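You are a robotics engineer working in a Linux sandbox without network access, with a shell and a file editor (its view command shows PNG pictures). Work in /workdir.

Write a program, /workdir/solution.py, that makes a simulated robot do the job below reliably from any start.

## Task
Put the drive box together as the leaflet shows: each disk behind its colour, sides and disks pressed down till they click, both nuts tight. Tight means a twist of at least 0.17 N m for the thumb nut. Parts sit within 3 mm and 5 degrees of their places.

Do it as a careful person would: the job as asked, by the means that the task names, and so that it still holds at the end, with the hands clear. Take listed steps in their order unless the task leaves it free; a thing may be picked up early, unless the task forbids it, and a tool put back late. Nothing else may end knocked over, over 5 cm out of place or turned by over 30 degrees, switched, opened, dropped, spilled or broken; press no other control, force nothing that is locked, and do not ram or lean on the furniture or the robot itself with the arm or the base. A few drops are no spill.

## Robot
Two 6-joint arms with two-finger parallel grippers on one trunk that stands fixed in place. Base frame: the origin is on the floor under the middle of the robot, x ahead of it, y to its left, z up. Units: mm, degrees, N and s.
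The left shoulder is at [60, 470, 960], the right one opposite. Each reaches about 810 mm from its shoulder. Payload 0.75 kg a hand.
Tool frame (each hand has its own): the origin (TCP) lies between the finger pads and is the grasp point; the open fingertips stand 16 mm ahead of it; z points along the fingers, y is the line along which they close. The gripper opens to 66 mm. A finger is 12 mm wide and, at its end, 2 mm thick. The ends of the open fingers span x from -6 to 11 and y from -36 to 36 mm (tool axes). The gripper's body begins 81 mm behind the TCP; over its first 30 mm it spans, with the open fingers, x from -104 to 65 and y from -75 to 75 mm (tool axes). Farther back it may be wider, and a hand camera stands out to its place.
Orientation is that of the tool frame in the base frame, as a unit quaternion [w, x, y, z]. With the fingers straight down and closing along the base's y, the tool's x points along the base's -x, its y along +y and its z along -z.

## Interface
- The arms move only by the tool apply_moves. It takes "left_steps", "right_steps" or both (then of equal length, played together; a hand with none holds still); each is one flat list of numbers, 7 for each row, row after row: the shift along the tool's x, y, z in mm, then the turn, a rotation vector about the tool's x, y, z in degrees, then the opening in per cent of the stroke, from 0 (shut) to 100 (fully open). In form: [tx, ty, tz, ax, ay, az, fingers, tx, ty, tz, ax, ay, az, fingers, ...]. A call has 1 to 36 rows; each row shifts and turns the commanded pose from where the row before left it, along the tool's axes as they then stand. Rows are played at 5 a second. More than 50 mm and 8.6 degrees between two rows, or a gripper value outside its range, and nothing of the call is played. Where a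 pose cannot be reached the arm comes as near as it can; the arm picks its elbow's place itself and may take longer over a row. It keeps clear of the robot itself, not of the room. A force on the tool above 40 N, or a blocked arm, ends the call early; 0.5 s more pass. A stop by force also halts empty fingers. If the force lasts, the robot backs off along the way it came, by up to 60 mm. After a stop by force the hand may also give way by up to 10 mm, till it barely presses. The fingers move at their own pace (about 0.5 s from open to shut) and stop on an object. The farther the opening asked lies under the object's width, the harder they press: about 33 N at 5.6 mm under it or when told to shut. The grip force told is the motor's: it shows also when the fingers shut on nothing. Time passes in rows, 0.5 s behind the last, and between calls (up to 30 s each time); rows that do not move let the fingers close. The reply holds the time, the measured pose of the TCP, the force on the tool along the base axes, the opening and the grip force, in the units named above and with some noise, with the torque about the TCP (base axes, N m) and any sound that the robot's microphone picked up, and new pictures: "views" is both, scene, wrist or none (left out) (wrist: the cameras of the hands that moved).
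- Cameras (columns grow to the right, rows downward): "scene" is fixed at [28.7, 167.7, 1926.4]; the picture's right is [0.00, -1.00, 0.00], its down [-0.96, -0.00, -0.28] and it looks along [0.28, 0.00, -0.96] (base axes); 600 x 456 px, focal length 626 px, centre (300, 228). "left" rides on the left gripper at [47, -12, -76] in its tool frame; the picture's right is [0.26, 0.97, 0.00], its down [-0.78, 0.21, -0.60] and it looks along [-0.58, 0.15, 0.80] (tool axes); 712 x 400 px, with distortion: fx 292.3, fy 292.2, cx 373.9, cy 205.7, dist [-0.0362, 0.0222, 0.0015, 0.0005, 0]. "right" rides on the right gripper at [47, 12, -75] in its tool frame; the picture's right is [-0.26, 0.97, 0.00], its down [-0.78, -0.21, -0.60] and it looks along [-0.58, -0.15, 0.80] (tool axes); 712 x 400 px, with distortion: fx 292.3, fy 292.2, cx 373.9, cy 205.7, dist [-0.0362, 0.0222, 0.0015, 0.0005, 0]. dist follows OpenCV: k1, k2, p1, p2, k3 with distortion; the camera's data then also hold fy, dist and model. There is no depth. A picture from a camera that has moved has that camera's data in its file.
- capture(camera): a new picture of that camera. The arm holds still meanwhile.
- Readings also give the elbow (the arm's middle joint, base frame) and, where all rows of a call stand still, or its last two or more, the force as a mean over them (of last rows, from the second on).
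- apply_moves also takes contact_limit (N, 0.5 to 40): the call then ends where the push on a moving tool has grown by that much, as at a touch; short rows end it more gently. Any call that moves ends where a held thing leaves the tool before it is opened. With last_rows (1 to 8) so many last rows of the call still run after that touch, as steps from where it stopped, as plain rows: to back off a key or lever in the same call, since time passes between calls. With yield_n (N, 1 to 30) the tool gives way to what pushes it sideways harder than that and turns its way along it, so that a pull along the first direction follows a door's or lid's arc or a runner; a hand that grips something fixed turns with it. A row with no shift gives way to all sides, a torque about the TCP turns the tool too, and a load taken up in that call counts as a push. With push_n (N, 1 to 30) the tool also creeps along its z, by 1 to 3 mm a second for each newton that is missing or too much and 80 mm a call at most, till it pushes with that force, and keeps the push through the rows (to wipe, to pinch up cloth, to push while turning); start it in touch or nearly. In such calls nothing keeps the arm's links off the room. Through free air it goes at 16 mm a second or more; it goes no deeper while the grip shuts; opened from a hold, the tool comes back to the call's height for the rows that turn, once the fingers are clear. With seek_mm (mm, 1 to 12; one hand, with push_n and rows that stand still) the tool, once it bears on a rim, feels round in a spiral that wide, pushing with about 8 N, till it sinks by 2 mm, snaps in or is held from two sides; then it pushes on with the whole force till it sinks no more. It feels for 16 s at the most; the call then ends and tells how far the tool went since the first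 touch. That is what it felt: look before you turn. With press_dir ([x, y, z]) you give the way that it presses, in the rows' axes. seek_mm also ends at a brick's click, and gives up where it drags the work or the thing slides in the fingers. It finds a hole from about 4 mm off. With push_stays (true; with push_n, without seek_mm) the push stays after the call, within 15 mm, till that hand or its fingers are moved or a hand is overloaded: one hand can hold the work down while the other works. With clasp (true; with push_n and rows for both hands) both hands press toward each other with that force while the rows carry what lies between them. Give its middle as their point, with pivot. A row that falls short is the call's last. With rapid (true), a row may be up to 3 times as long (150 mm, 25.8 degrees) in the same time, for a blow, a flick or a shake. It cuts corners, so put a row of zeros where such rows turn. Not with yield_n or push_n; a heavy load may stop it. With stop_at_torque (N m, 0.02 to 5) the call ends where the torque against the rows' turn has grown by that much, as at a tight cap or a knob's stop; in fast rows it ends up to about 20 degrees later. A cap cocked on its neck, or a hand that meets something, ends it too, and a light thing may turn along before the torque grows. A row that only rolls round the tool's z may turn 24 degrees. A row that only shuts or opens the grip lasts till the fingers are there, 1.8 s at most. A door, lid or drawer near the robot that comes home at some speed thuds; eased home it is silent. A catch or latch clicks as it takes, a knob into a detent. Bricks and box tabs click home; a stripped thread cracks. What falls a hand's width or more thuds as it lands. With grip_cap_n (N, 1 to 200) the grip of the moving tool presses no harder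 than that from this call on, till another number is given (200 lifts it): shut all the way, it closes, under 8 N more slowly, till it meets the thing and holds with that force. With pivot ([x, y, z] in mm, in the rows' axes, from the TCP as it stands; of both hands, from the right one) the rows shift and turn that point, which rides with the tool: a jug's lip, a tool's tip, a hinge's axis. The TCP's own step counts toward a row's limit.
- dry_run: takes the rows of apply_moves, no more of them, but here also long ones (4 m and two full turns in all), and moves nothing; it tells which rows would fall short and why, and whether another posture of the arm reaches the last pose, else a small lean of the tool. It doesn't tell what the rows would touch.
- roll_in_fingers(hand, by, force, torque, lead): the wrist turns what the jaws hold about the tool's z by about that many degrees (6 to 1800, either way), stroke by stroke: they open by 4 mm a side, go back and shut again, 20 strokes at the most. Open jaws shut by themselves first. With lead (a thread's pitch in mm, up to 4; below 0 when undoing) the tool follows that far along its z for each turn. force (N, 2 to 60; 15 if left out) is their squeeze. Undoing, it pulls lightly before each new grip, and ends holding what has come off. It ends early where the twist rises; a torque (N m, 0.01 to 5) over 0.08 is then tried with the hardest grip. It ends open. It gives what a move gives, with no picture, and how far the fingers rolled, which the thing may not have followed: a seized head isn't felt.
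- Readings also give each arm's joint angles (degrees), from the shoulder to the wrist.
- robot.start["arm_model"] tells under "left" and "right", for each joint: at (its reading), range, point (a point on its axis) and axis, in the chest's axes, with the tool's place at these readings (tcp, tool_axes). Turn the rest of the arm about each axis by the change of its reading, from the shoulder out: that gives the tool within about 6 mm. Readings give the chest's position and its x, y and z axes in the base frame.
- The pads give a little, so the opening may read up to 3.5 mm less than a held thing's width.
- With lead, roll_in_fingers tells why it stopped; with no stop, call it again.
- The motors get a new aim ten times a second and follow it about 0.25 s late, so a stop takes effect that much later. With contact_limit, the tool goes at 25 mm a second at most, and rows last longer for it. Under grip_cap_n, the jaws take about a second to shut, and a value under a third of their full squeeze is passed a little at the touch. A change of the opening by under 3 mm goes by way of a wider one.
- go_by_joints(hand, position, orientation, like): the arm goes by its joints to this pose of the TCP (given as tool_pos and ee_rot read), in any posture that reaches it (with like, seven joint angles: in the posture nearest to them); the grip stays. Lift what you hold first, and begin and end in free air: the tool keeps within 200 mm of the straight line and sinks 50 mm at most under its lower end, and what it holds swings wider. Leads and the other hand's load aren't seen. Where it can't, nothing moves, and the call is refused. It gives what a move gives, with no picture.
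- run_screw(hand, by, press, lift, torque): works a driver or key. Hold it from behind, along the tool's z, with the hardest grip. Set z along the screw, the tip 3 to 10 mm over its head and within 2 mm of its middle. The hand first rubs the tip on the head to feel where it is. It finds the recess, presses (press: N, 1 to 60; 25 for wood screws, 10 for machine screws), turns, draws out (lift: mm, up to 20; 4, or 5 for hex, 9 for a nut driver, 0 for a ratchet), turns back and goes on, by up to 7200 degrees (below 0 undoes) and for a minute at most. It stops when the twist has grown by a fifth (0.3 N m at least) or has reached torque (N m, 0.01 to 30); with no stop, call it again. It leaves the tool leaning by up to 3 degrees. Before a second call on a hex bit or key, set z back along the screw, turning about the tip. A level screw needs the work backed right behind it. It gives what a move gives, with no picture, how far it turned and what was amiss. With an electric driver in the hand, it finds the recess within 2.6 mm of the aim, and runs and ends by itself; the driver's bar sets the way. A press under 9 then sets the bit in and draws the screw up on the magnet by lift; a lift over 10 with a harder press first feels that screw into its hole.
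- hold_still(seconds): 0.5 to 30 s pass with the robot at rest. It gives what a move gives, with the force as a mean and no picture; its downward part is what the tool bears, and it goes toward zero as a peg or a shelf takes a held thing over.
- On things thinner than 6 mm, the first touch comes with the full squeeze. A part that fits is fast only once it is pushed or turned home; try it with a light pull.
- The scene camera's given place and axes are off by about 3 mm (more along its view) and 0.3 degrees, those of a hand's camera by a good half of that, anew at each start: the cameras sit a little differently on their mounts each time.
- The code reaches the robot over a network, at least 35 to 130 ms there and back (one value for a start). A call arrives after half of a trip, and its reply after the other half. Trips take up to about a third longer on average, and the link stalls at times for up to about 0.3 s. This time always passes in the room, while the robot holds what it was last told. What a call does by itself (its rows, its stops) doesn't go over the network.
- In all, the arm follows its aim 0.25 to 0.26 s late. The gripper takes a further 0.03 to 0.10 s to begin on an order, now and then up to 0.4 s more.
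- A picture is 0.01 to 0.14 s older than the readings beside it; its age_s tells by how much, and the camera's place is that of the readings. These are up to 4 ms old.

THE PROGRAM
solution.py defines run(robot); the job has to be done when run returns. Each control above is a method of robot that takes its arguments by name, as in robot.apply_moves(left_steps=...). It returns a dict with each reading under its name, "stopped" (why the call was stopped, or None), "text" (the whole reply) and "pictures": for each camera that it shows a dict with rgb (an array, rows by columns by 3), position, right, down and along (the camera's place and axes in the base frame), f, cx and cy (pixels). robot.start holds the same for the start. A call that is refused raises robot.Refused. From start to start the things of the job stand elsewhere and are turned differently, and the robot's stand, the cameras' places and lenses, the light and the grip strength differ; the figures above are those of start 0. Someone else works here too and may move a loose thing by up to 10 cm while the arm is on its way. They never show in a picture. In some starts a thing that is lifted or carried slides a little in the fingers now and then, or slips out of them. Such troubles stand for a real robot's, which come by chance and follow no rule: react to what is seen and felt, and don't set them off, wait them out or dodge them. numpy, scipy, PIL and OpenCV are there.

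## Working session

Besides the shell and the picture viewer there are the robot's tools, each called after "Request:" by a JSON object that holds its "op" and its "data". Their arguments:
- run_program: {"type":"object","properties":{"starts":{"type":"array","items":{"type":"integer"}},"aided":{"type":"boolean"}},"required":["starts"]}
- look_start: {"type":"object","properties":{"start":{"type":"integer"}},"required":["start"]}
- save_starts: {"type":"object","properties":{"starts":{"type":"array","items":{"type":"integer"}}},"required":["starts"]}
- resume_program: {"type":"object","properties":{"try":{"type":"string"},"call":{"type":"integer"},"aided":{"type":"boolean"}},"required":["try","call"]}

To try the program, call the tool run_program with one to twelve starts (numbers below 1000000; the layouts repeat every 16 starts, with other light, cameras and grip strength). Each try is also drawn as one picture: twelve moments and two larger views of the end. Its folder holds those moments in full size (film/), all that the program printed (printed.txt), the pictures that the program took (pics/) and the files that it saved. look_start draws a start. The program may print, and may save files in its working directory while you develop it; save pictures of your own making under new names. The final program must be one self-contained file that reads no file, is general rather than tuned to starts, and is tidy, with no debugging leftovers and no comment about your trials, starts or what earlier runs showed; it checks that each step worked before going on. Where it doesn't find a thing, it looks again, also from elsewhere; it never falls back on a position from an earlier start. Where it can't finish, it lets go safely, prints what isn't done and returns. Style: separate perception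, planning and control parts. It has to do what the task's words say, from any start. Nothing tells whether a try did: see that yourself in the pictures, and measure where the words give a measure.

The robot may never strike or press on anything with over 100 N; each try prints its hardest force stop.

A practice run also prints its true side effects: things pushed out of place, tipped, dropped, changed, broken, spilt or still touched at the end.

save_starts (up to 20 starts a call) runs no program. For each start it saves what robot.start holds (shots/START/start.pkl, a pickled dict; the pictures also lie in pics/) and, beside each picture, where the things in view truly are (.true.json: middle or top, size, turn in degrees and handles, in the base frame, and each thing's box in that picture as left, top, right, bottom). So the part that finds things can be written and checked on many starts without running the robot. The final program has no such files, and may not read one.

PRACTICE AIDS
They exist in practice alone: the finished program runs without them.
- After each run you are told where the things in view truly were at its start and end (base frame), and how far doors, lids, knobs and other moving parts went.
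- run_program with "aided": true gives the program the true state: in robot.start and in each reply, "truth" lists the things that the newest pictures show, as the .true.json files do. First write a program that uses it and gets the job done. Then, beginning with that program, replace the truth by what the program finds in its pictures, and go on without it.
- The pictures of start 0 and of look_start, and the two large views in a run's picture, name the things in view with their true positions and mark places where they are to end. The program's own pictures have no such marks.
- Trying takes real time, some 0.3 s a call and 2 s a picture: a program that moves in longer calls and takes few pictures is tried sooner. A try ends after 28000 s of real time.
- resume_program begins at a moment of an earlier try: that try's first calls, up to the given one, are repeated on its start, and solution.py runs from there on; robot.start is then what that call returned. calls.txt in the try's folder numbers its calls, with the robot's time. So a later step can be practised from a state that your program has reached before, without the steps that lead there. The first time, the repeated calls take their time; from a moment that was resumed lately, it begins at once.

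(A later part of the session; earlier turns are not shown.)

```bash
cd /workdir; sed -n 200,540p src/g_skills.py
```

```text
    def turn_to(self, yaw, **options):
        yaws = np.linspace(self.yaw, yaw, int(abs(yaw - self.yaw) / 8) + 2)[1:]
        self.arm.follow([self.arm.joints_at(self.tool(each)) for each in yaws], slop=0.6, **options)
        self.yaw = yaw

    def grip_anew(self):
        """Swings back with open fingers, looks where the nut is, and shuts on it."""
        arm, nut = self.arm, self.nut
        self.turn_to(self.first, rest=2)
        arm.anchor()
        nut.doubt = spread((2, 2, 0.2), 0.1)
        arm.world.measure(nut, arm.world.glance(arm.side, arm.link.picture(arm.side)))
        arm.settle(self.tool(self.first), (0.9, 0.9, 1.5, 1.5, 1.5, 3), tries=3)
        arm.shut_on(nut, self.grip)

    def spin(self):
        """Turns the nut clockwise to the end of the stroke, or till it gets snug."""
        start, middle = self.yaw, (self.yaw + self.last) / 2
        try:
            self.turn_to(self.last, push=NUT_PUSH, stop_at_torque=SNUG)
            self.snug = self.arm.twist() > SNUG + 0.04
        except Trouble:
            if 'torque' not in str(self.arm.link.reply['stopped']):
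                raise
            self.snug, self.yaw = True, middle + wrap(heading(self.arm.tool @ inv(self.grip.tool)) - middle)
        sunk = min(THREAD_PITCH * (start - self.yaw) / 360, self.nut.pose[2, 3] - self.nut.seat[2, 3])
        self.nut.pose = shift(z=-sunk) @ self.nut.pose

    def stroke(self):
        """Turns the gripped nut, by small steps once it is snug. Tells whether it has got tight."""
        twists = []
        while self.yaw > self.last and len(twists) < 25:
            if not self.snug:
                self.spin()
                twists = []
                continue
            self.turn_to(self.yaw - 3, push=NUT_PUSH)
            twists.append(self.arm.twist())
            twist = sum(twists[-4:]) / 4
            self.borne, self.snug = max(self.borne, twist), len(twists) < 7 or twist > SNUG
            if self.borne > (FIRM if len(twists) < 20 else TIGHT):
                return True
        return False


class Fitter(Scout):
    """Takes parts up and puts them into the box."""

    def close_on(self, arm, part, grip):
        """Shuts the fingers on a part and notes how it sits in them."""
        place = self.world.place(part)
        arm.shut_on(part, grip)
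        x, _, z, _, swing, _ = to_step(inv(arm.tool @ pose(PAD)) @ place @ grip.tool @ pose(PAD))
        held = pose(PAD) @ from_step([x, 0, z, 0, swing, 0]) @ pose(-PAD) @ inv(grip.hold)
        part.put(held, seen_as(pose(-PAD) @ held, grip.doubt), arm.side)

    def take(self, part, side, grip):
        arm = self.arms[side]
        part.put(self.planner.taking(side, part, grip), part.doubt + spread(1, 1))
        arm.opening = STROKE
        self.travel(arm, arm.joints_at(part.pose @ grip.tool @ STAND_OFF))
        if self.world.measure(part, self.look(arm)) < World.GOOD_FIT and not isinstance(grip, RimGrip):
            raise Trouble(f'the {part.name} is not where it was')
        arm.opening = grip.width + grip.room
        goal = part.pose @ grip.tool
        arm.glide(goal @ shift(z=-28))
        arm.learn()
        arm.glide(goal, 30)
        arm.settle(goal, GRASP_TOLERANCE)
        self.close_on(arm, part, grip)
        arm.glide(shift(z=grip.lift) @ goal, 30)
        arm.learn()

    def set_down(self, part):
        """Puts a held part into its rack or onto the board."""
        arm, place = self.arms[part.hand], self.planner.resting_place(part)
        tool = place @ inv(part.pose)
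        self.travel(arm, arm.joints_at(shift(z=LIFT) @ tool))
        self.inspect(part)
        arm.glide(place @ inv(part.pose), 25)
        self.let_go(part, place, WIDE_GAP, LIFT)

    def let_go(self, part, place, room, rise):
        arm = self.arms[part.hand]
        away = shift(z=rise) @ place @ inv(part.pose)
        arm.open(arm.width + room)
        part.put(place, spread((0.7, 0.7, 0.5), 1))
        arm.glide(away, 40)

    def hand_over(self, part):
        """Passes a part to the other hand."""
        giver, taker = self.arms[part.hand], self.arms[OTHER[part.hand]]
        grip, place = self.planner.handover(part)
        self.travel(giver, giver.joints_at(place @ inv(part.pose)))
        taker.opening = STROKE
        self.travel(taker, taker.joints_at(aside(taker.side, self.world.place(part) @ grip.tool, giver.tool)))
        score = self.inspect(part)
        part.doubt = part.doubt + spread(1.5, 0.7)
        if max(score, self.size_up(part, self.look(taker))) < World.FAIR_FIT:
            raise Trouble(f'neither hand sees the {part.name}')
        goal = self.world.place(part) @ grip.tool
        taker.opening = grip.width + WIDE_GAP
        taker.glide(goal, 35)
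        taker.settle(goal, GRASP_TOLERANCE)
        try:
            self.close_on(taker, part, grip)
        finally:
            free = self.arms[OTHER[part.hand]]
            free.open(grip.width + WIDE_GAP + 6)
            free.glide(aside(free.side, free.tool, self.world.tool(part.hand)))

    def inspect(self, part, watcher=None):
        """Measures how a part sits in the fingers, by that hand's camera and by the watching hand's."""
        arm = self.arms[part.hand]
        down = np.r_[-arm.tool[2, :3] * (1, 0, 1), 0, 0, 0]
        slide = spread((1.2, 0.05, 1.2), (0.2, 3, 0.2)) + 4 ** 2 * np.outer(down, down)
        part.doubt = part.doubt + seen_as(pose(-PAD) @ part.pose, slide)
        sights = [self.look(each) for each in (watcher, arm) if each]
        return max(self.size_up(part, sight) for sight in sights)

    def size_up(self, part, sight):
        """Measures a held part. If it has fallen on its face, it only now shows which way round it is."""
        if part.fallen and part.plain_back and self.world.flip(part, sight):
            raise Trouble(f'the {part.name} is held the other way round')
        return self.world.measure(part, sight)

    def height(self, part):
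        return (inv(part.seat) @ self.world.place(part))[2, 3]

    def fetch(self, part):
        """Takes a part up; if no hand could put it in from there, it is first moved to a handier place."""
        if part.pose is None:
            self.find(part)
        if part.kind == 'nut':
            stud = part.seat[:3, 3]
            part.seat = pose(stud, rot(z=self.planner.bearing(self.planner.nearer_hand(stud), stud)))
        plan = self.planner.first_grip(part)
        move = None if plan else self.planner.moving_grip(part)
        if move:
            self.take(part, *move)
            self.set_down(part)
            plan = self.planner.first_grip(part)
        plan = plan or self.planner.odd_grip(part)
        if not plan:
            self.shove(part)
            raise Trouble(f'the {part.name} lay too flat to be taken, and had to be shoved')
        self.take(part, *plan)

    def shove(self, part):
        """Slides a part that lies flat along with a fingertip. If a step stops it, the finger tips it over that."""
        side, shove, way = self.planner.shoving(part)
        arm = self.arms[side]
        arm.opening, part.fallen = shove.OPENING, True
        self.travel(arm, arm.joints_at(shift(z=30) @ shove.sliding(0)))
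        arm.glide(shove.sliding(0), 30)
        arm.settle(shove.sliding(0), GRASP_TOLERANCE, shove.tip)
        for mm in np.linspace(8, way, way // 4):
            arm.glide(shove.sliding(mm), 20)
            short = arm.miss(shove.sliding(mm), shove.tip)[:3] @ shove.inward
            if short > 4.5:
                self.tip_over(arm, shove, shove.pivot(mm - short))
                break
        arm.glide(arm.tool @ shift(z=-35), 20)

    @staticmethod
    def tip_over(arm, shove, pivot):
        """Takes the fingertip up round the pivot, pressing lightly towards it for as long as the part holds it off."""
        for angle in range(0, shove.LAST_ANGLE + 1, 6):
            radius = np.linalg.norm(apply(arm.tool, shove.tip) - pivot)
            if radius < shove.span - 20:
                break
            arm.follow([arm.joints_at(shove.tipping(pivot, angle, radius - shove.PRESS))])

    def regrip(self, part):
        """Passes a part from hand to hand till one can put it in. Tells how far over its seat that one must let go."""
        for _ in range(MOST_HANDOVERS + 1):
            for leeway in (0, 2):
                drop = self.planner.drop(part.hand, part, inv(part.pose), self.arms[part.hand].width + 1, leeway)
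                if drop < np.inf:
                    return drop
            self.hand_over(part)
        raise Trouble(f'no grip on the {part.name} lets a hand put it in')

    def enter(self, part, watcher):
        """Gets the foot of a held part into its slot, or onto its studs. It is in if the hand can follow it down."""
        arm = self.arms[part.hand]
        tolerance = (0.45, 0.45, 1.6, 0.7, 0.7, 2) if part.kind == 'nut' else (0.6, 0.6, 1.8, 0.6, 0.6, 0.35)
        for count, (x, y) in enumerate(SEARCH):
            arm.glide(over_seat(part, part.rim + (10 if count == 0 else 7)), 30)
            arm.learn()
            self.inspect(part, watcher)
            hover = shift(x, y) @ over_seat(part, part.rim + 3)
            arm.glide(hover, 20)
            arm.settle(hover, tolerance, part.pose[:3, 3], 6)
            for depth, enough in ENTRY_STEPS[part.kind]:
                arm.glide(shift(z=-3 - depth) @ hover, 12, rest=3)
                if self.height(part) > part.rim - enough:
                    break
            else:
                return
        raise Trouble(f'the {part.name} does not go in')

    def slide_down(self, part, lowest):
        """Lowers a held part along its slot, and checks on the way that nothing holds it back."""
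        for height in np.linspace(self.height(part), lowest, 5)[1:]:
            self.arms[part.hand].glide(over_seat(part, height), 40)
            if self.height(part) > height + 7:
                raise Trouble(f'the {part.name} sticks in its slot')

    def put_in(self, part):
        """Lowers a held part into its seat and lets go. Tells whether it was felt to be down."""
        drop = self.regrip(part)
        arm, watcher = self.arms[part.hand], self.arms[OTHER[part.hand]]
        self.travel(arm, raised(arm.joints_at(over_seat(part, part.rim + HOVER)), 22))
        view = apply(part.seat, (0, 0, part.rim + 15)), 280, 50 if arm.side == 'left' else -70, 30
        if part.kind == 'nut':
            view = view[0], 220, view[2], 48
        way_in = self.world.calibration.bodies(arm.side, arm.joints_at(over_seat(part, 0)), STROKE)
        self.take_viewpoint(watcher, *view, avoid=way_in)
        self.inspect(part, watcher)
        clicks = self.link.clicks
        self.enter(part, watcher)
        if part.slotted:
            self.slide_down(part, max(drop, 6))
        if part.kind == 'nut':
            self.let_go(part, shift(z=self.height(part)) @ part.seat, WIDE_GAP, 35)
            return False
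        arm.glide(over_seat(part, drop), 15)
        if part.latches and not drop:
            self.push_home(arm, over_seat(part, 0), clicks, PUSHES)
        if part.kind == 'panel' and self.link.clicks <= clicks:
            self.inspect(part, watcher)
            if self.height(part) > part.rim / 2:
                raise Trouble(f'the {part.name} stands on its rail')
        down = self.height(part) < SEATED
        self.let_go(part, part.seat, NARROW_GAP + 1, drop + 35)
        return down

    def push_home(self, arm, tool, clicks, pushes):
        """Pushes ever harder till one more latch has clicked. Tells how far over this pose the tool stayed."""
        for newtons in pushes:
            if self.link.clicks <= clicks:
                arm.push(tool, newtons)
        height = -arm.miss(tool, FINGERTIP)[2]
        arm.push(tool, 0)
        return height

    def press(self, part):
        """Presses a part down with the shut fingertips, and checks by their height that it is in its seat."""
        side, tool = self.planner.pressing(part)
        arm = self.arms[side]
        arm.opening = 0
        self.travel(arm, arm.joints_at(shift(z=30) @ tool))
        arm.glide(shift(z=11) @ tool, 30)
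        arm.settle(shift(z=11) @ tool, (1, 1, 2, 2, 2, 2))
        height = self.push_home(arm, tool, self.link.clicks, PUSHES if part.latches else PUSHES[:1])
        arm.glide(shift(z=40) @ tool)
        if height > SEATED + 1:
            raise Trouble(f'the {part.name} stays {height:.0f} mm over its seat')

    def latch_all(self):
        """Presses the sides and disks in the box, the latest first, till each is known to have clicked."""
        parts = [part for part in self.world.parts if part.latches and part.in_box]
        for part in parts[::-1]:
            if self.link.clicks < len(parts):
                self.press(part)
        if self.link.clicks < len(parts):
            print('A click was not heard, though all sides and disks have been pressed down.')
        self.link.clicks = len(parts)

    def screw_down(self, nut):
        """Turns a nut down its stud, stroke by stroke, till it is tight."""
        side, grip, first, last = self.planner.turning(nut)
        arm, middle = self.arms[side], (first + last) / 2
        spanner = Spanner(arm, nut, grip, first, last)
        self.park(self.arms[OTHER[side]])
        arm.opening = grip.width + WIDE_GAP
        self.travel(arm, arm.joints_at(spanner.tool(middle, 25)))
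        arm.glide(spanner.tool(middle), 30)
        for _ in range(int(360 * MOST_TURNS / (first - last))):
            spanner.grip_anew()
            tight = spanner.stroke()
            arm.open(grip.width + WIDE_GAP)
            if tight:
                print(f'The {nut.name} has borne a twist read as {spanner.borne:.2f} N m.')
                spanner.turn_to(middle)
                arm.glide(spanner.tool(middle, 35), 40)
                arm.anchor()
                nut.put(nut.seat, spread(0.3, 0.5))
                return
        raise Trouble(f'the {nut.name} does not get tight')

    def check_seat(self, part):
        """Looks how a part sits in the box. Only the flat parts show well enough to be judged by it."""
        exposed = part.kind in ('backplane', 'lid')
        if exposed:
            part.doubt = spread((1.5, 1.5, 3), 3)
        for arm in self.arms.values():
            if not self.is_parked(arm):
                arm.open(STROKE)
                self.world.measure(part, self.look(arm))
        if exposed and part.askew:
            raise Trouble(f'the {part.name} sits askew')
        part.landmark = True

    def install(self, part):
        """Brings a part from wherever it is to its seat, and makes sure that it is fast there."""
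        if not part.hand and (not part.in_box or part.askew and not part.slotted and part.kind != 'nut'):
            self.fetch(part)
        down = self.put_in(part) if part.hand else False
        if part.kind == 'nut':
            self.screw_down(part)
            self.find_box()
        elif not part.latches and not down:
            self.press(part)
        if part.kind not in ('lid', 'nut'):
            self.latch_all()
        self.check_seat(part)

    def get_clear(self):
        """After a mishap: notes whether a hand has lost its load, and lifts the hands out of the work."""
        for arm in self.arms.values():
            part = self.world.load(arm.side)
            if part:
                arm.open(0)
            if part and arm.width < EMPTY:
                part.put(self.world.place(part), part.doubt)
                part.fallen = True
            elif not part:
                arm.open(arm.width + NARROW_GAP)
            if part and part.hand and gap(self.world.place(part), shift(z=self.height(part)) @ part.seat)[0] < 15:
                arm.glide(shift(z=max(part.rim + HOVER - self.height(part), 0)) @ arm.tool, 30)
            elif not self.is_parked(arm) and arm.tool[2, 3] < LID_TOP + LIFT:
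                arm.swing(raised(arm.joints, LIFT), rest=2)
```

```bash
cd /workdir; cat src/c_vision.py
```

```text
# =====================================================================================================
# Perception, part 1: fitting the outlines of known shapes to a picture
# =====================================================================================================

TONE_MIX = np.array([[0.30, 0.45, 0.25], [0.7, -0.7, 0.0], [0.35, 0.35, -0.7]], np.float32)
TONE_FLOOR = 25
GAMMA = 1.6


def tones(rgb):
    """Brightness and two colour contrasts on a log scale, so that differences hardly depend on the light."""
    return np.log(np.asarray(rgb, np.float32) + TONE_FLOOR) @ TONE_MIX.T


class View:
    """A picture without distortion, and the pose that its camera is read to have."""
    _maps = {}

    def __init__(self, picture):
        self.read = pose(picture['position'], Rotation.from_matrix(
            np.c_[picture['right'], picture['down'], picture['along']]).as_matrix())
        self.f = float(picture['f'])
        self.centre = np.array([picture['cx'], picture['cy']], float) - 0.5
        self.rgb = np.ascontiguousarray(picture['rgb'], np.uint8)
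        self.size = np.array(self.rgb.shape[1::-1])
        usable = np.full(self.rgb.shape[:2], 255, np.uint8)
        if picture.get('dist') is not None:
            maps = self._undistortion(float(picture.get('fy', self.f)), tuple(picture['dist']))
            self.rgb = cv2.remap(self.rgb, *maps, cv2.INTER_CUBIC, borderMode=cv2.BORDER_REPLICATE)
            usable = cv2.remap(usable, *maps, cv2.INTER_NEAREST)
        self.usable = cv2.erode(usable, np.ones((7, 7), np.uint8), borderValue=0)
        self.smooth = cv2.GaussianBlur(self.rgb.astype(np.float32), (0, 0), 0.5)

    def _undistortion(self, fy, dist):
        key = (self.f, fy, dist, *self.centre, *self.size)
        if key not in self._maps:
            cx, cy = self.centre
            real, ideal = (np.array([[self.f, 0, cx], [0, f, cy], [0, 0, 1]]) for f in (fy, self.f))
            self._maps[key] = cv2.initUndistortRectifyMap(real, np.array(dist), None, ideal,
                                                          tuple(map(int, self.size)), cv2.CV_32FC1)
        return self._maps[key]

    def pixels(self, points):
        """Where points, given in the camera's frame, lie in the picture."""
        return self.f * points[..., :2] / np.maximum(points[..., 2:], 1.0) + self.centre

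    def rays(self, pixels):
        flat = (np.asarray(pixels, float) - self.centre) / self.f
        return np.concatenate([flat, np.ones_like(flat[..., :1])], axis=-1)

    def shows(self, pixels):
        at = np.clip(np.rint(pixels), 0, self.size - 1).astype(int)
        return self.usable[at[..., 1], at[..., 0]] > 0

    def blank(self, bodies):
        """Rules out the pixels that these bodies, given as (shape, pose in the camera), cover."""
        for shape, frame in bodies:
            for solid in shape.solids:
                rim = cv2.convexHull(np.rint(self.pixels(apply(frame, solid.corners))).astype(np.int32))
                cv2.fillConvexPoly(self.usable, rim, 0)
                cv2.polylines(self.usable, [rim], True, 0, 7)

    def colours(self, pixels):
        return cv2.remap(self.smooth, pixels.astype(np.float32), None, cv2.INTER_CUBIC,
                         borderMode=cv2.BORDER_REPLICATE).clip(0)


def cast(view, bodies, pixels):
    """Depth and expected tones of the first solid behind each pixel. Bodies are (shape, pose in the camera)."""
    rays = view.rays(pixels)
    depth = np.full(len(rays), np.inf)
    colour = np.full((len(rays), 3), np.nan)
    for shape, frame in bodies:
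        eye, up = inv(frame)[:3, 3], view.read[2, :3] @ frame[:3, :3]
        local = rays @ frame[:3, :3]
        for solid in shape.solids:
            corners = apply(frame, solid.corners)
            if corners[:, 2].max() < 1:
                continue
            near = np.arange(len(rays))
            if corners[:, 2].min() > 1:
                flat = corners[:, :2] / corners[:, 2:]
                (x0, y0), (x1, y1) = flat.min(0), flat.max(0)
                near = near[(rays[:, 0] > x0) & (rays[:, 0] < x1) & (rays[:, 1] > y0) & (rays[:, 1] < y1)]
            if not len(near):
                continue
            slope = local[near] @ solid.planes[:, :3].T + 1e-12
            reach = -(solid.planes[:, :3] @ eye + solid.planes[:, 3] + 0.02) / slope
            entries = np.where(slope < 0, reach, -np.inf)
            entry = entries.max(1)
            hit = (entry < np.where(slope > 0, reach, np.inf).min(1)) & (entry > 0) & (entry < depth[near])
            depth[near[hit]] = entry[hit]
            upward = solid.planes[entries[hit].argmax(1), :3] @ up > 0.6
            colour[near[hit]] = np.where(upward[:, None], *PAINT[solid.paint])
    return depth, tones(colour)


class Outline:
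    """Points on the visible edges of some bodies, in the camera's frame, and the contrast expected there."""

    def __init__(self, view, bodies, hiders=(), spacing=4.0):
        found = [self._facing(view, shape, frame, spacing) for shape, frame in bodies]
        points, normals, index = (np.concatenate(column) for column in zip(*found))
        body = np.repeat(np.arange(len(bodies)), [len(each[0]) for each in found])
        edge = np.concatenate([shape.edge[each[2]] for (shape, _), each in zip(bodies, found)])
        pixels = view.pixels(points)
        depth, colour = cast(view, [*bodies, *hiders], np.vstack([pixels + k * normals for k in (0, -1.3, 1.3)]))
        count = len(points)
        contrast = colour[2 * count:] - colour[count:2 * count]
        with np.errstate(invalid='ignore'):
            drop = depth[2 * count:] - depth[count:2 * count]
        shadowed = (np.abs(drop) > 3.5) & (np.abs(drop) < 25) & (np.abs(contrast[:, 0]) < 0.05)
        contrast[shadowed, 0] = -0.3 * np.sign(drop[shadowed])
        keep = (depth[:count] > points[:, 2] - 0.8) & ~(np.linalg.norm(contrast, axis=1) < 0.05)
        self.points, self.normals, self.body, self.index = points[keep], normals[keep], body[keep], index[keep]
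        self.contrast = np.nan_to_num(contrast[keep])
        _, self.edge, lengths = np.unique((edge * len(bodies) + body)[keep], return_inverse=True, return_counts=True)
        self.weight = 1 / np.sqrt(1 + lengths[self.edge] / 6)

    @staticmethod
    def _facing(view, shape, frame, spacing):
        facing = np.einsum('ikj,ij->ik', shape.faces, inv(frame)[:3, 3] - shape.points) > 0
        points = apply(frame, shape.points)
        pixels = view.pixels(points)
        index = np.flatnonzero(np.where(shape.rounded, facing[:, 0] != facing[:, 1], facing.any(1))
                               & (points[:, 2] > 20) & view.shows(pixels))
        run = view.pixels(points[index] + shape.runs[index] @ frame[:3, :3].T) - pixels[index]
        length = np.linalg.norm(run, axis=1)
        keep = np.diff(np.floor(np.cumsum(length) / spacing), prepend=0) > 0
        normals = run[keep, ::-1] * (1, -1) / length[keep, None]
        return points[index[keep]], normals, index[keep]

    def strengths(self, view, offsets):
        """How well the picture matches each point's edge at these offsets along its normal."""
        line = view.pixels(self.points)[:, None] + offsets[:, None] * self.normals[:, None]
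        along = self.normals[:, None, ::-1] * (1, -1)
        profile = sum(view.colours(line + k * along) for k in (-1.4, 0, 1.4)) / 3
        change = np.gradient(profile ** GAMMA, axis=1)
        slope = np.gradient(tones(profile), offsets[1] - offsets[0], axis=1)
        size = np.linalg.norm(slope, axis=2)
        expected = np.linalg.norm(self.contrast, axis=1)
        likeness = np.einsum('ikj,ij->ik', slope, self.contrast) / (size * expected[:, None] + 1e-9)
        trust = np.clip(expected / 0.45, 0, 0.95)[:, None]
        likeness = (1 - trust + trust * np.clip(likeness + 0.15, 0, 1) ** 2) * view.shows(line)
        return np.linalg.norm(change, axis=2), size, likeness

    def matches(self, view, reach):
        """The three best edges on each point's normal: their offsets and their worth, from 0 to 1."""
        offsets = np.arange(-reach - 1, reach + 1.1, 0.5)
        change, size, likeness = self.strengths(view, offsets)
        left, middle, right = change[:, :-2], change[:, 1:-1], change[:, 2:]
        worth = ((middle > left) & (middle >= right)) * (likeness * size ** 2 / (size ** 2 + 0.05 ** 2))[:, 1:-1]
        place = offsets[1:-1] + 0.25 * (right - left) / np.maximum(2 * middle - left - right, 1e-6)
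        best = np.argsort(-worth, axis=1)[:, :3]
        return np.clip(np.take_along_axis(place, best, 1), -50, 50), np.take_along_axis(worth, best, 1)

    def motion(self, view, frame):
        """Pixels (n x 2 x 6) that the points move by for each unit of a step of `frame`."""
        x, y, z = self.points.T
        zero = np.zeros_like(z)
        lens = view.f * np.array([[1 / z, zero, -x / z ** 2], [zero, 1 / z, -y / z ** 2]]).transpose(2, 0, 1)
        by_shift = lens @ frame[:3, :3]
        by_turn = np.radians(np.cross(apply(inv(frame), self.points)[:, None], by_shift))
        return np.concatenate([by_shift, by_turn], axis=2)


class Fit:
    """The pose, in a camera's frame, at which a rigid group of shapes matches the picture best."""
    NOISE = 0.9

    def __init__(self, view, group, frame, covariance, hiders=()):
        """`group` lists (shape, pose in the group); `frame` and `covariance` tell where it is expected."""
        self.view, self.group, self.hiders = view, group, hiders
        self.expected, self.covariance = frame, covariance
        self.frame, self.information = frame, np.zeros((6, 6))
        self.count, self.score = 0, 0.0
        outline = self._outline(frame)
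        if len(outline.points) < 12:
            return
        motion = np.einsum('ij,ijk->ik', outline.normals, outline.motion(view, frame))
        doubt = np.sqrt(np.percentile(np.einsum('ij,jk,ik->i', motion, covariance, motion), 80))
        if doubt > 1.5:
            self.frame = self._search(outline, doubt)
            outline = self._outline(self.frame)
        self._refine(outline, 5, (2.0, 1.5, 1.1, 0.9))
        self._refine(self._outline(self.frame), 3, (0.9, 0.7, 0.6, 0.6))

    def _outline(self, frame):
        return Outline(self.view, [(shape, frame @ place) for shape, place in self.group], self.hiders)

    def _search(self, outline, doubt):
        """Random search from coarse to fine for the step that lays most points on a fitting edge."""
        rng = np.random.default_rng(0)
        root = np.linalg.cholesky(self.covariance + 1e-9 * np.eye(6))
        crowd = rng.normal(size=(2500, 6)) * 1.3
        anchor = np.zeros(6)
        blur = max(doubt / 3, 1.2)
        for stage in itertools.count():
            if stage % 3 == 0:
                frame = self.expected @ from_step(root @ anchor)
                outline = self._outline(frame) if stage else outline
                if len(outline.points) < 12:
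                    return self.expected
                some = slice(None, None, 1 + len(outline.points) // 600)
                reach = int(min(3 * doubt + 4, 90))
                _, size, likeness = outline.strengths(self.view, np.arange(-reach, reach + 1.0))
                worth = (likeness * size ** 2 / (size ** 2 + 0.1 ** 2) * outline.weight[:, None])[some]
                worth = (worth / outline.weight[some].sum()).astype(np.float32)
                motion = np.einsum('ij,ijk->ik', outline.normals, outline.motion(self.view, frame))[some] @ root
            soft = cv2.dilate(worth, np.ones((1, 2 * int(blur / 2) + 1), np.uint8))
            soft = cv2.GaussianBlur(soft, (2 * int(3 * blur) + 1, 1), 0.6 * blur)
            soft[:, [0, -1]] = 0.5 * soft.mean(1, keepdims=True)
            columns = np.clip(np.rint((crowd - anchor) @ motion.T) + reach, 0, 2 * reach).astype(np.int32)
            scores = soft[np.arange(len(soft)), columns].sum(1) - 0.002 * (crowd ** 2).sum(1)
            best = crowd[np.argsort(-scores)[:40]]
            if blur < 0.9:
                return self.expected @ from_step(root @ best[0])
            if stage % 3 == 2:
                anchor = best[0]
            blur *= 0.75
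            scatter = np.linalg.cholesky(np.linalg.inv(motion.T @ motion / len(motion) / blur ** 2 * 2 + 4 * np.eye(6)))
            crowd = np.vstack([best, np.repeat(best, 25, axis=0) + rng.normal(size=(1000, 6)) @ scatter.T])

    def _refine(self, outline, reach, widths):
        self.outline, self.count, self.score = outline, len(outline.points), 0.0
        if self.count < 12:
            return
        places, worth = outline.matches(self.view, reach)
        motion = np.einsum('ij,ijk->ik', outline.normals, outline.motion(self.view, self.frame))
        prior = np.linalg.inv(self.covariance)
        home = to_step(inv(self.frame) @ self.expected)
        step = np.zeros(6)
        for width in np.repeat(widths, 3):
            miss = places - (motion @ step)[:, None]
            belief = worth * np.exp(-0.5 * (miss / width) ** 2)
            belief /= belief.sum(1, keepdims=True) + 0.15
            weight = outline.weight / self.NOISE ** 2
            self.information = motion.T @ (motion * (weight * belief.sum(1))[:, None])
            pull = motion.T @ (weight * (belief * places).sum(1))
            step = np.linalg.solve(self.information + prior, pull + prior @ home)
        self.frame = self.frame @ from_step(step)
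        self.pull = pull - self.information @ step
        self.found = ((np.abs(miss) < 1.0) & (worth > 0.2)).any(1)
        self.score = float(np.average(self.found, weights=outline.weight))
```

```bash
cd /workdir; sed -n 1,260p src/d_world.py
```

```text
# =====================================================================================================
# Perception, part 2: calibrating the arms and keeping track of the parts
# =====================================================================================================

SURVEYED = 170.0  # how far from its target a close look reaches


def fuse(state, covariance, predict, fit, noise):
    """Kalman update of `state` by a fit; `predict` maps a state to the fitted frame."""
    soften = np.linalg.inv(np.eye(6) + fit.information @ noise)
    information, pull = soften @ fit.information, soften @ fit.pull
    guess = state
    for _ in range(3):
        miss, slope = linearise(predict, guess, fit.frame)
        gain = covariance @ slope.T @ np.linalg.inv(np.eye(6) + information @ slope @ covariance @ slope.T)
        better = state + gain @ (pull - information @ (miss + slope @ (state - guess)))
        settled, guess = np.abs(better - guess).max() < 0.2, better
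        if settled:
            break
    covariance = covariance - gain @ information @ slope @ covariance
    return guess, (covariance + covariance.T) / 2


def linearise(predict, state, frame):
    """The step from `frame` to the predicted frame, and how it changes with the state."""
    back = inv(frame)
    miss = to_step(back @ predict(state))
    return miss, np.array([to_step(back @ predict(state + nudge)) - miss for nudge in 0.01 * np.eye(len(state))]).T * 100


def seen_as(frame, covariance):
    """Turns the covariance of a camera's pose into that of a frame which it sees."""
    carry = step_map(inv(frame))
    return carry @ covariance @ carry.T


class Calibration:
    """The board's place, and for each arm the errors of its foot, its joint readings and its camera's mount."""
    FIRST = {'left': 4, 'right': 22}
    ARM_DOUBT = [3, 3, 3, 0.4, 0.4, 0.4, 0.8, 0.8, 1, 2.5, 2.5, 4.5, 2, 2, 2, 0.2, 0.2, 0.2]
    ARM_DRIFT = [0.05, 0.05, 0.05, 0, 0, 0, 0.003, 0.005, 0.005, 0.02, 0.02, 0.02, 0.02, 0.02, 0.02, 0, 0, 0]

    def __init__(self):
        self.state = np.r_[0, 0, USUAL_BOARD_HEIGHT, 0, np.zeros(36)]
        self.covariance = np.diag(np.r_[np.zeros(4), self.ARM_DOUBT, self.ARM_DOUBT] ** 2)

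    def set_board(self, frame):
        self.state[:4] = *frame[:3, 3], heading(frame)
        self.covariance[:4], self.covariance[:, :4] = 0, 0
        self.covariance[:4, :4] = np.diag([8.0, 8.0, 8.0, 1.0]) ** 2

    def doubt_board(self, mm):
        """Allows for the board having slid by about that much."""
        self.covariance[:4, :4] += np.diag([mm, mm, 0, mm / 3]) ** 2

    def drift(self, side):
        index = self.FIRST[side] + np.arange(18)
        self.covariance[index, index] += np.square(self.ARM_DRIFT)
        self.doubt_board(0.1)

    def _errors(self, side, state):
        return (self.state if state is None else state)[self.FIRST[side]:][:18].reshape(3, 6)

    def board(self, state=None):
        x, y, z, yaw = (self.state if state is None else state)[:4]
        return pose((x, y, z), rot(z=yaw))

    def shoulder(self, side, state=None):
        return inv(self.board(state)) @ pose(SHOULDER[side]) @ from_step(self._errors(side, state)[0])

    def mount(self, side, state=None):
        return CAMERA_MOUNT[side] @ from_step(self._errors(side, state)[2])

    def tool(self, side, joints, state=None):
        """Where the tool truly is, in the board frame, at these joint readings."""
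        return self.shoulder(side, state) @ arm_chain(joints + self._errors(side, state)[1])[2]

    def bodies(self, side, joints, width):
        shoulder = self.shoulder(side)
        return [(shape, shoulder @ place) for shape, place in arm_bodies(joints + self._errors(side, None)[1], width)]

    def joints(self, side, tool):
        """The joint readings at which the tool truly has this pose."""
        return arm_joints(inv(self.shoulder(side)) @ tool) - self._errors(side, None)[1]

    def expect(self, predict):
        frame = predict(self.state)
        slope = linearise(predict, self.state, frame)[1]
        return frame, slope @ self.covariance @ slope.T

    def update(self, predict, fit, noise):
        self.state, self.covariance = fuse(self.state, self.covariance, predict, fit, noise)


class Sight:
    """A picture together with the pose of the board in its camera."""

    def __init__(self, camera, view, frame, score):
        self.camera, self.view, self.frame, self.score = camera, view, frame, score


def plan_view(view, frame, xs, ys, z):
    """Tones of a grid of points on a level plane, which of them the picture shows, and the points in the camera."""
    points = apply(frame, np.stack(np.broadcast_arrays(xs[:, None], ys[None, :], z), axis=-1))
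    pixels = view.pixels(points).clip(-1e4, 1e4)
    return tones(view.colours(pixels)), view.shows(pixels) & (points[..., 2] > 20), points


def rectangle_kernel(half_x, half_y, yaw, cell, border):
    """+1 inside a turned rectangle and -1 on a border round it."""
    reach = int(np.hypot(half_x + border, half_y + border) / cell)
    x, y = np.mgrid[-reach:reach + 1, -reach:reach + 1] * cell
    cos, sin = np.cos(np.radians(yaw)), np.sin(np.radians(yaw))
    outside = np.maximum(np.abs(cos * x + sin * y) - half_x, np.abs(cos * y - sin * x) - half_y)
    return np.where(outside < 0, 1, np.where(outside < border, -1, 0)).astype(np.float32)


def guess_board(view):
    """The board's pose in the base frame, from the blue rectangle that it makes on the pale table."""
    cell = 8.0
    xs, ys = np.arange(0, 1000, cell), np.arange(-900, 900, cell)
    tone, shown, _ = plan_view(view, inv(view.read), xs, ys, USUAL_BOARD_HEIGHT)
    unlike = np.median(tone[shown & (tone[..., 0] > np.percentile(tone[shown][:, 0], 75))], axis=0) - tone
    blue = np.clip(unlike[..., 1:].sum(-1) / 0.2 - 1, 0, 1)
    pale = np.clip(2 - unlike[..., 0] / 0.25, 0, 1) * (1 - blue)
    evidence = ((blue - 0.5 * pale) * shown).astype(np.float32)
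    yaws = np.arange(-60, 61, 2.0)
    scores = np.array([cv2.filter2D(evidence, -1, rectangle_kernel(np.ptp(BOARD_XS) / 2, BOARD_HALF_Y, yaw, cell, 24),
                                    borderType=cv2.BORDER_CONSTANT) for yaw in yaws])
    k, i, j = np.unravel_index(scores.argmax(), scores.shape)
    return pose((xs[i], ys[j], USUAL_BOARD_HEIGHT), rot(z=yaws[k])) @ shift(-np.mean(BOARD_XS))


def edge_field(tone):
    """The direction of edges as doubled angles, so that their sign is lost; about 1 long at a clear edge."""
    along_x, along_y = np.gradient(np.atleast_3d(cv2.GaussianBlur(tone, (0, 0), 1.0)), axis=(0, 1))
    energy = (along_x ** 2 + along_y ** 2).sum(-1) + 0.03 ** 2
    return (along_x ** 2 - along_y ** 2).sum(-1) / energy, (2 * along_x * along_y).sum(-1) / energy


def footprint(corners, cell):
    """A picture, centred on the origin, of the outline that these corners have from above."""
    reach = int(np.abs(corners[:, :2]).max() / cell) + 5
    rim = cv2.convexHull(np.rint(16 * (corners[:, 1::-1] / cell + reach)).astype(np.int32))
    return cv2.fillConvexPoly(np.zeros((2 * reach + 1,) * 2, np.uint8), rim, 255, cv2.LINE_AA, 4).astype(np.float32) / 255


def likely_places(sight, shape, floor, known):
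    """(score, pose) of the spots where a picture seems to show a shape that lies on a floor of this height."""
    cell = 2.5
    xs, ys = np.arange(-330, 270, cell), np.arange(-520, 620, cell)
    corners = shape.solids[0].corners
    tone, shown, points = plan_view(sight.view, sight.frame, xs, ys, floor + corners[:, 2].max())
    depth, expected = cast(sight.view, known, sight.view.pixels(points[shown]))
    bare = depth > points[shown][:, 2] - 12
    if bare.sum() < 100:
        return []
    light = np.nanmedian((tone[shown] - expected)[bare], axis=0)
    shown[shown] = bare
    unlike = np.linalg.norm((tone - light - tones(PAINT[shape.solids[0].paint][0])) * (1, 2, 2), axis=-1)
    maps = [(each * shown).astype(np.float32) for each in (*edge_field(tone), np.exp(-(unlike / 0.6) ** 2))]
    yaws = np.arange(0, 180, 3) if np.ptp(corners, axis=0).max() > 30 else [0]
    scores = []
    for yaw in yaws:
        inside = footprint(corners @ rot(z=yaw).T, cell)
        rim = np.array(edge_field(0.1 * inside[..., None]))
        kernels = [*rim / np.hypot(*rim).sum(), 0.5 * inside / inside.sum()]
        scores.append(sum(cv2.filter2D(each, -1, kernel, borderType=cv2.BORDER_CONSTANT)
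                          for each, kernel in zip(maps, kernels)))
    best, turns = np.max(scores, axis=0), np.argmax(scores, axis=0)
    peaks = np.argwhere((best == cv2.dilate(best, np.ones((15, 15), np.uint8))) & (best > 0.6))
    return [(float(best[i, j]), shift(xs[i], ys[j], floor) @ turn(z=yaws[turns[i, j]])) for i, j in peaks]


def relief(sight, *neighbours):
    """Points of the board frame on the edges that a picture shows, by where they lie in pictures from close by."""
    def tone(view):
        return tones(view.smooth) * np.float32([1, 2.5, 2.5])

    def patches(picture, pixels):
        patch = cv2.remap(picture, pixels.astype(np.float32), None, cv2.INTER_LINEAR)
        patch -= patch.mean(0)
        return patch / np.sqrt(np.einsum('ijk,ijk->j', patch, patch) + 0.03 ** 2)[:, None]

    edges = cv2.Canny(np.clip(80 * tone(sight.view) + (-220, 128, 128), 0, 255).astype(np.uint8), 20, 40)
    pixels = np.argwhere((edges > 0) & (sight.view.usable > 0))[:30000, ::-1]
    pixels = pixels + 1.7 * np.array(list(itertools.product((0, -1, 1), repeat=2)))[:, None]
    rays, own = sight.view.rays(pixels), patches(tone(sight.view), pixels)
    depths = 1 / np.linspace(1 / 110, 1 / 600, 270)
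    costs = np.zeros((len(depths), pixels.shape[1]))
    for other in neighbours:
        frame, picture = other.frame @ inv(sight.frame), tone(other.view)
        for cost, depth in zip(costs, depths):
            at = other.view.pixels(apply(frame, depth * rays))
            cost += np.where(other.view.shows(at[0]), ((patches(picture, at) - own) ** 2).sum(0).sum(1), 1)
    best, least = costs.argmin(0), costs.min(0)
    rival = np.where(np.abs(np.arange(len(depths))[:, None] - best) > 4, costs, np.inf).min(0)
    sure = (least < 0.25) & (rival > 1.5 * least + 0.04)
    return apply(inv(sight.frame), (rays[0] * depths[best, None])[sure])


def box_on_points(shape, points):
    """The pose at which the faces, and above all the edges, of a shape's bounding box meet most of these points."""
    rng, half = np.random.default_rng(0), (shape.high - shape.low) / 2
    points = rng.permutation(points[np.unique(points // 3, axis=0, return_index=True)[1]])[:500]
    turns = Rotation.from_quat(rng.normal(size=(3000, 4))).as_matrix()
    places = rng.choice(points, 3000) + (turns @ (half * rng.uniform(-1, 1, (3000, 3)))[..., None])[..., 0]
    for scale in 0.4 * 0.88 ** np.arange(28):
        outside = np.sort(np.abs((points - places[:, None]) @ turns) - half) / (2 + 15 * scale)
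        nearness = 1 / (1 + outside[..., 1:] ** 2)
        scores = (nearness[..., 1] * (1 + nearness[..., 0])).mean(1) - 0.001 * places[:, 2]
        best = np.tile(np.argsort(-scores)[:50], 10)
        steps = scale * rng.normal(size=(500, 6)) * (np.arange(500) >= 50)[:, None] * (rng.random((500, 6)) < 0.4)
        places = places[best] + (turns[best] @ (half.mean() * steps[:, :3, None]))[..., 0]
        turns = turns[best] @ Rotation.from_rotvec(steps[:, 3:]).as_matrix()
    return pose(places[0], turns[0])


def on_edges(points, shape, place, width=2.0):
    """About how many of the points lie on the edges of a shape that has this pose."""
    return np.exp(-0.5 * (shape.tree.query(apply(inv(place), points))[0] / width) ** 2).sum()


def drawn_to(points, shape, place, doubt):
    """A pose near this one at which the shape's edges run through most of the points."""
    rng, points = np.random.default_rng(0), points[::1 + len(points) // 200]
    best = np.zeros((4, 6))
    for scale in 1.5 * 0.75 ** np.arange(8):
        steps = np.vstack([best, np.repeat(best, 15, axis=0) + scale * rng.multivariate_normal(np.zeros(6), doubt, 60)])
        counts = np.array([on_edges(points, shape, place @ from_step(step), 1 + scale) for step in steps])
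        best = steps[np.argsort(-counts)[:4]]
    return place @ from_step(best[0])


def ways_to_lie(part, box):
    """The poses that a part may have if its bounding box has about this pose, each with the doubt about it."""
    middle = pose(-part.shape.middle)
    if part.kind != 'nut':
        return [(box @ middle @ flip, seen_as(middle, spread(3, 2.5))) for flip in part.shape.flips]
    lies = [turn(z=yaw) @ turn(y=lean) @ middle
            for yaw, lean in [(0, 0), (0, 180), *itertools.product(range(0, 360, 30), (NUT_LEAN, 90))]]
    return [(grounded(part.shape, pose(box[:3, 3]) @ lie), seen_as(lie, spread((2, 2, 0.3), (0.5, 0.5, 8))))
            for lie in lies]


def name_colours(sight, points):
    """Which of the disks' colours a picture shows at each of four points of the board frame; None if unclear."""
    pixels = sight.view.pixels(apply(sight.frame, points))
    if not sight.view.shows(pixels).all():
        return None
    seen = tones(sight.view.colours(pixels[None])[0])[:, 1:]
    known = {colour: tones(np.mean(PAINT[colour], axis=0))[1:] for colour in DISK_COLOURS}

    def likeness(order):
        return np.corrcoef(*[(each - each.mean(0)).ravel() for each in (seen, np.array([known[c] for c in order]))])[0, 1]

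    best = max(itertools.permutations(DISK_COLOURS), key=likeness)
    return best if likeness(best) > 0.9 else None
```

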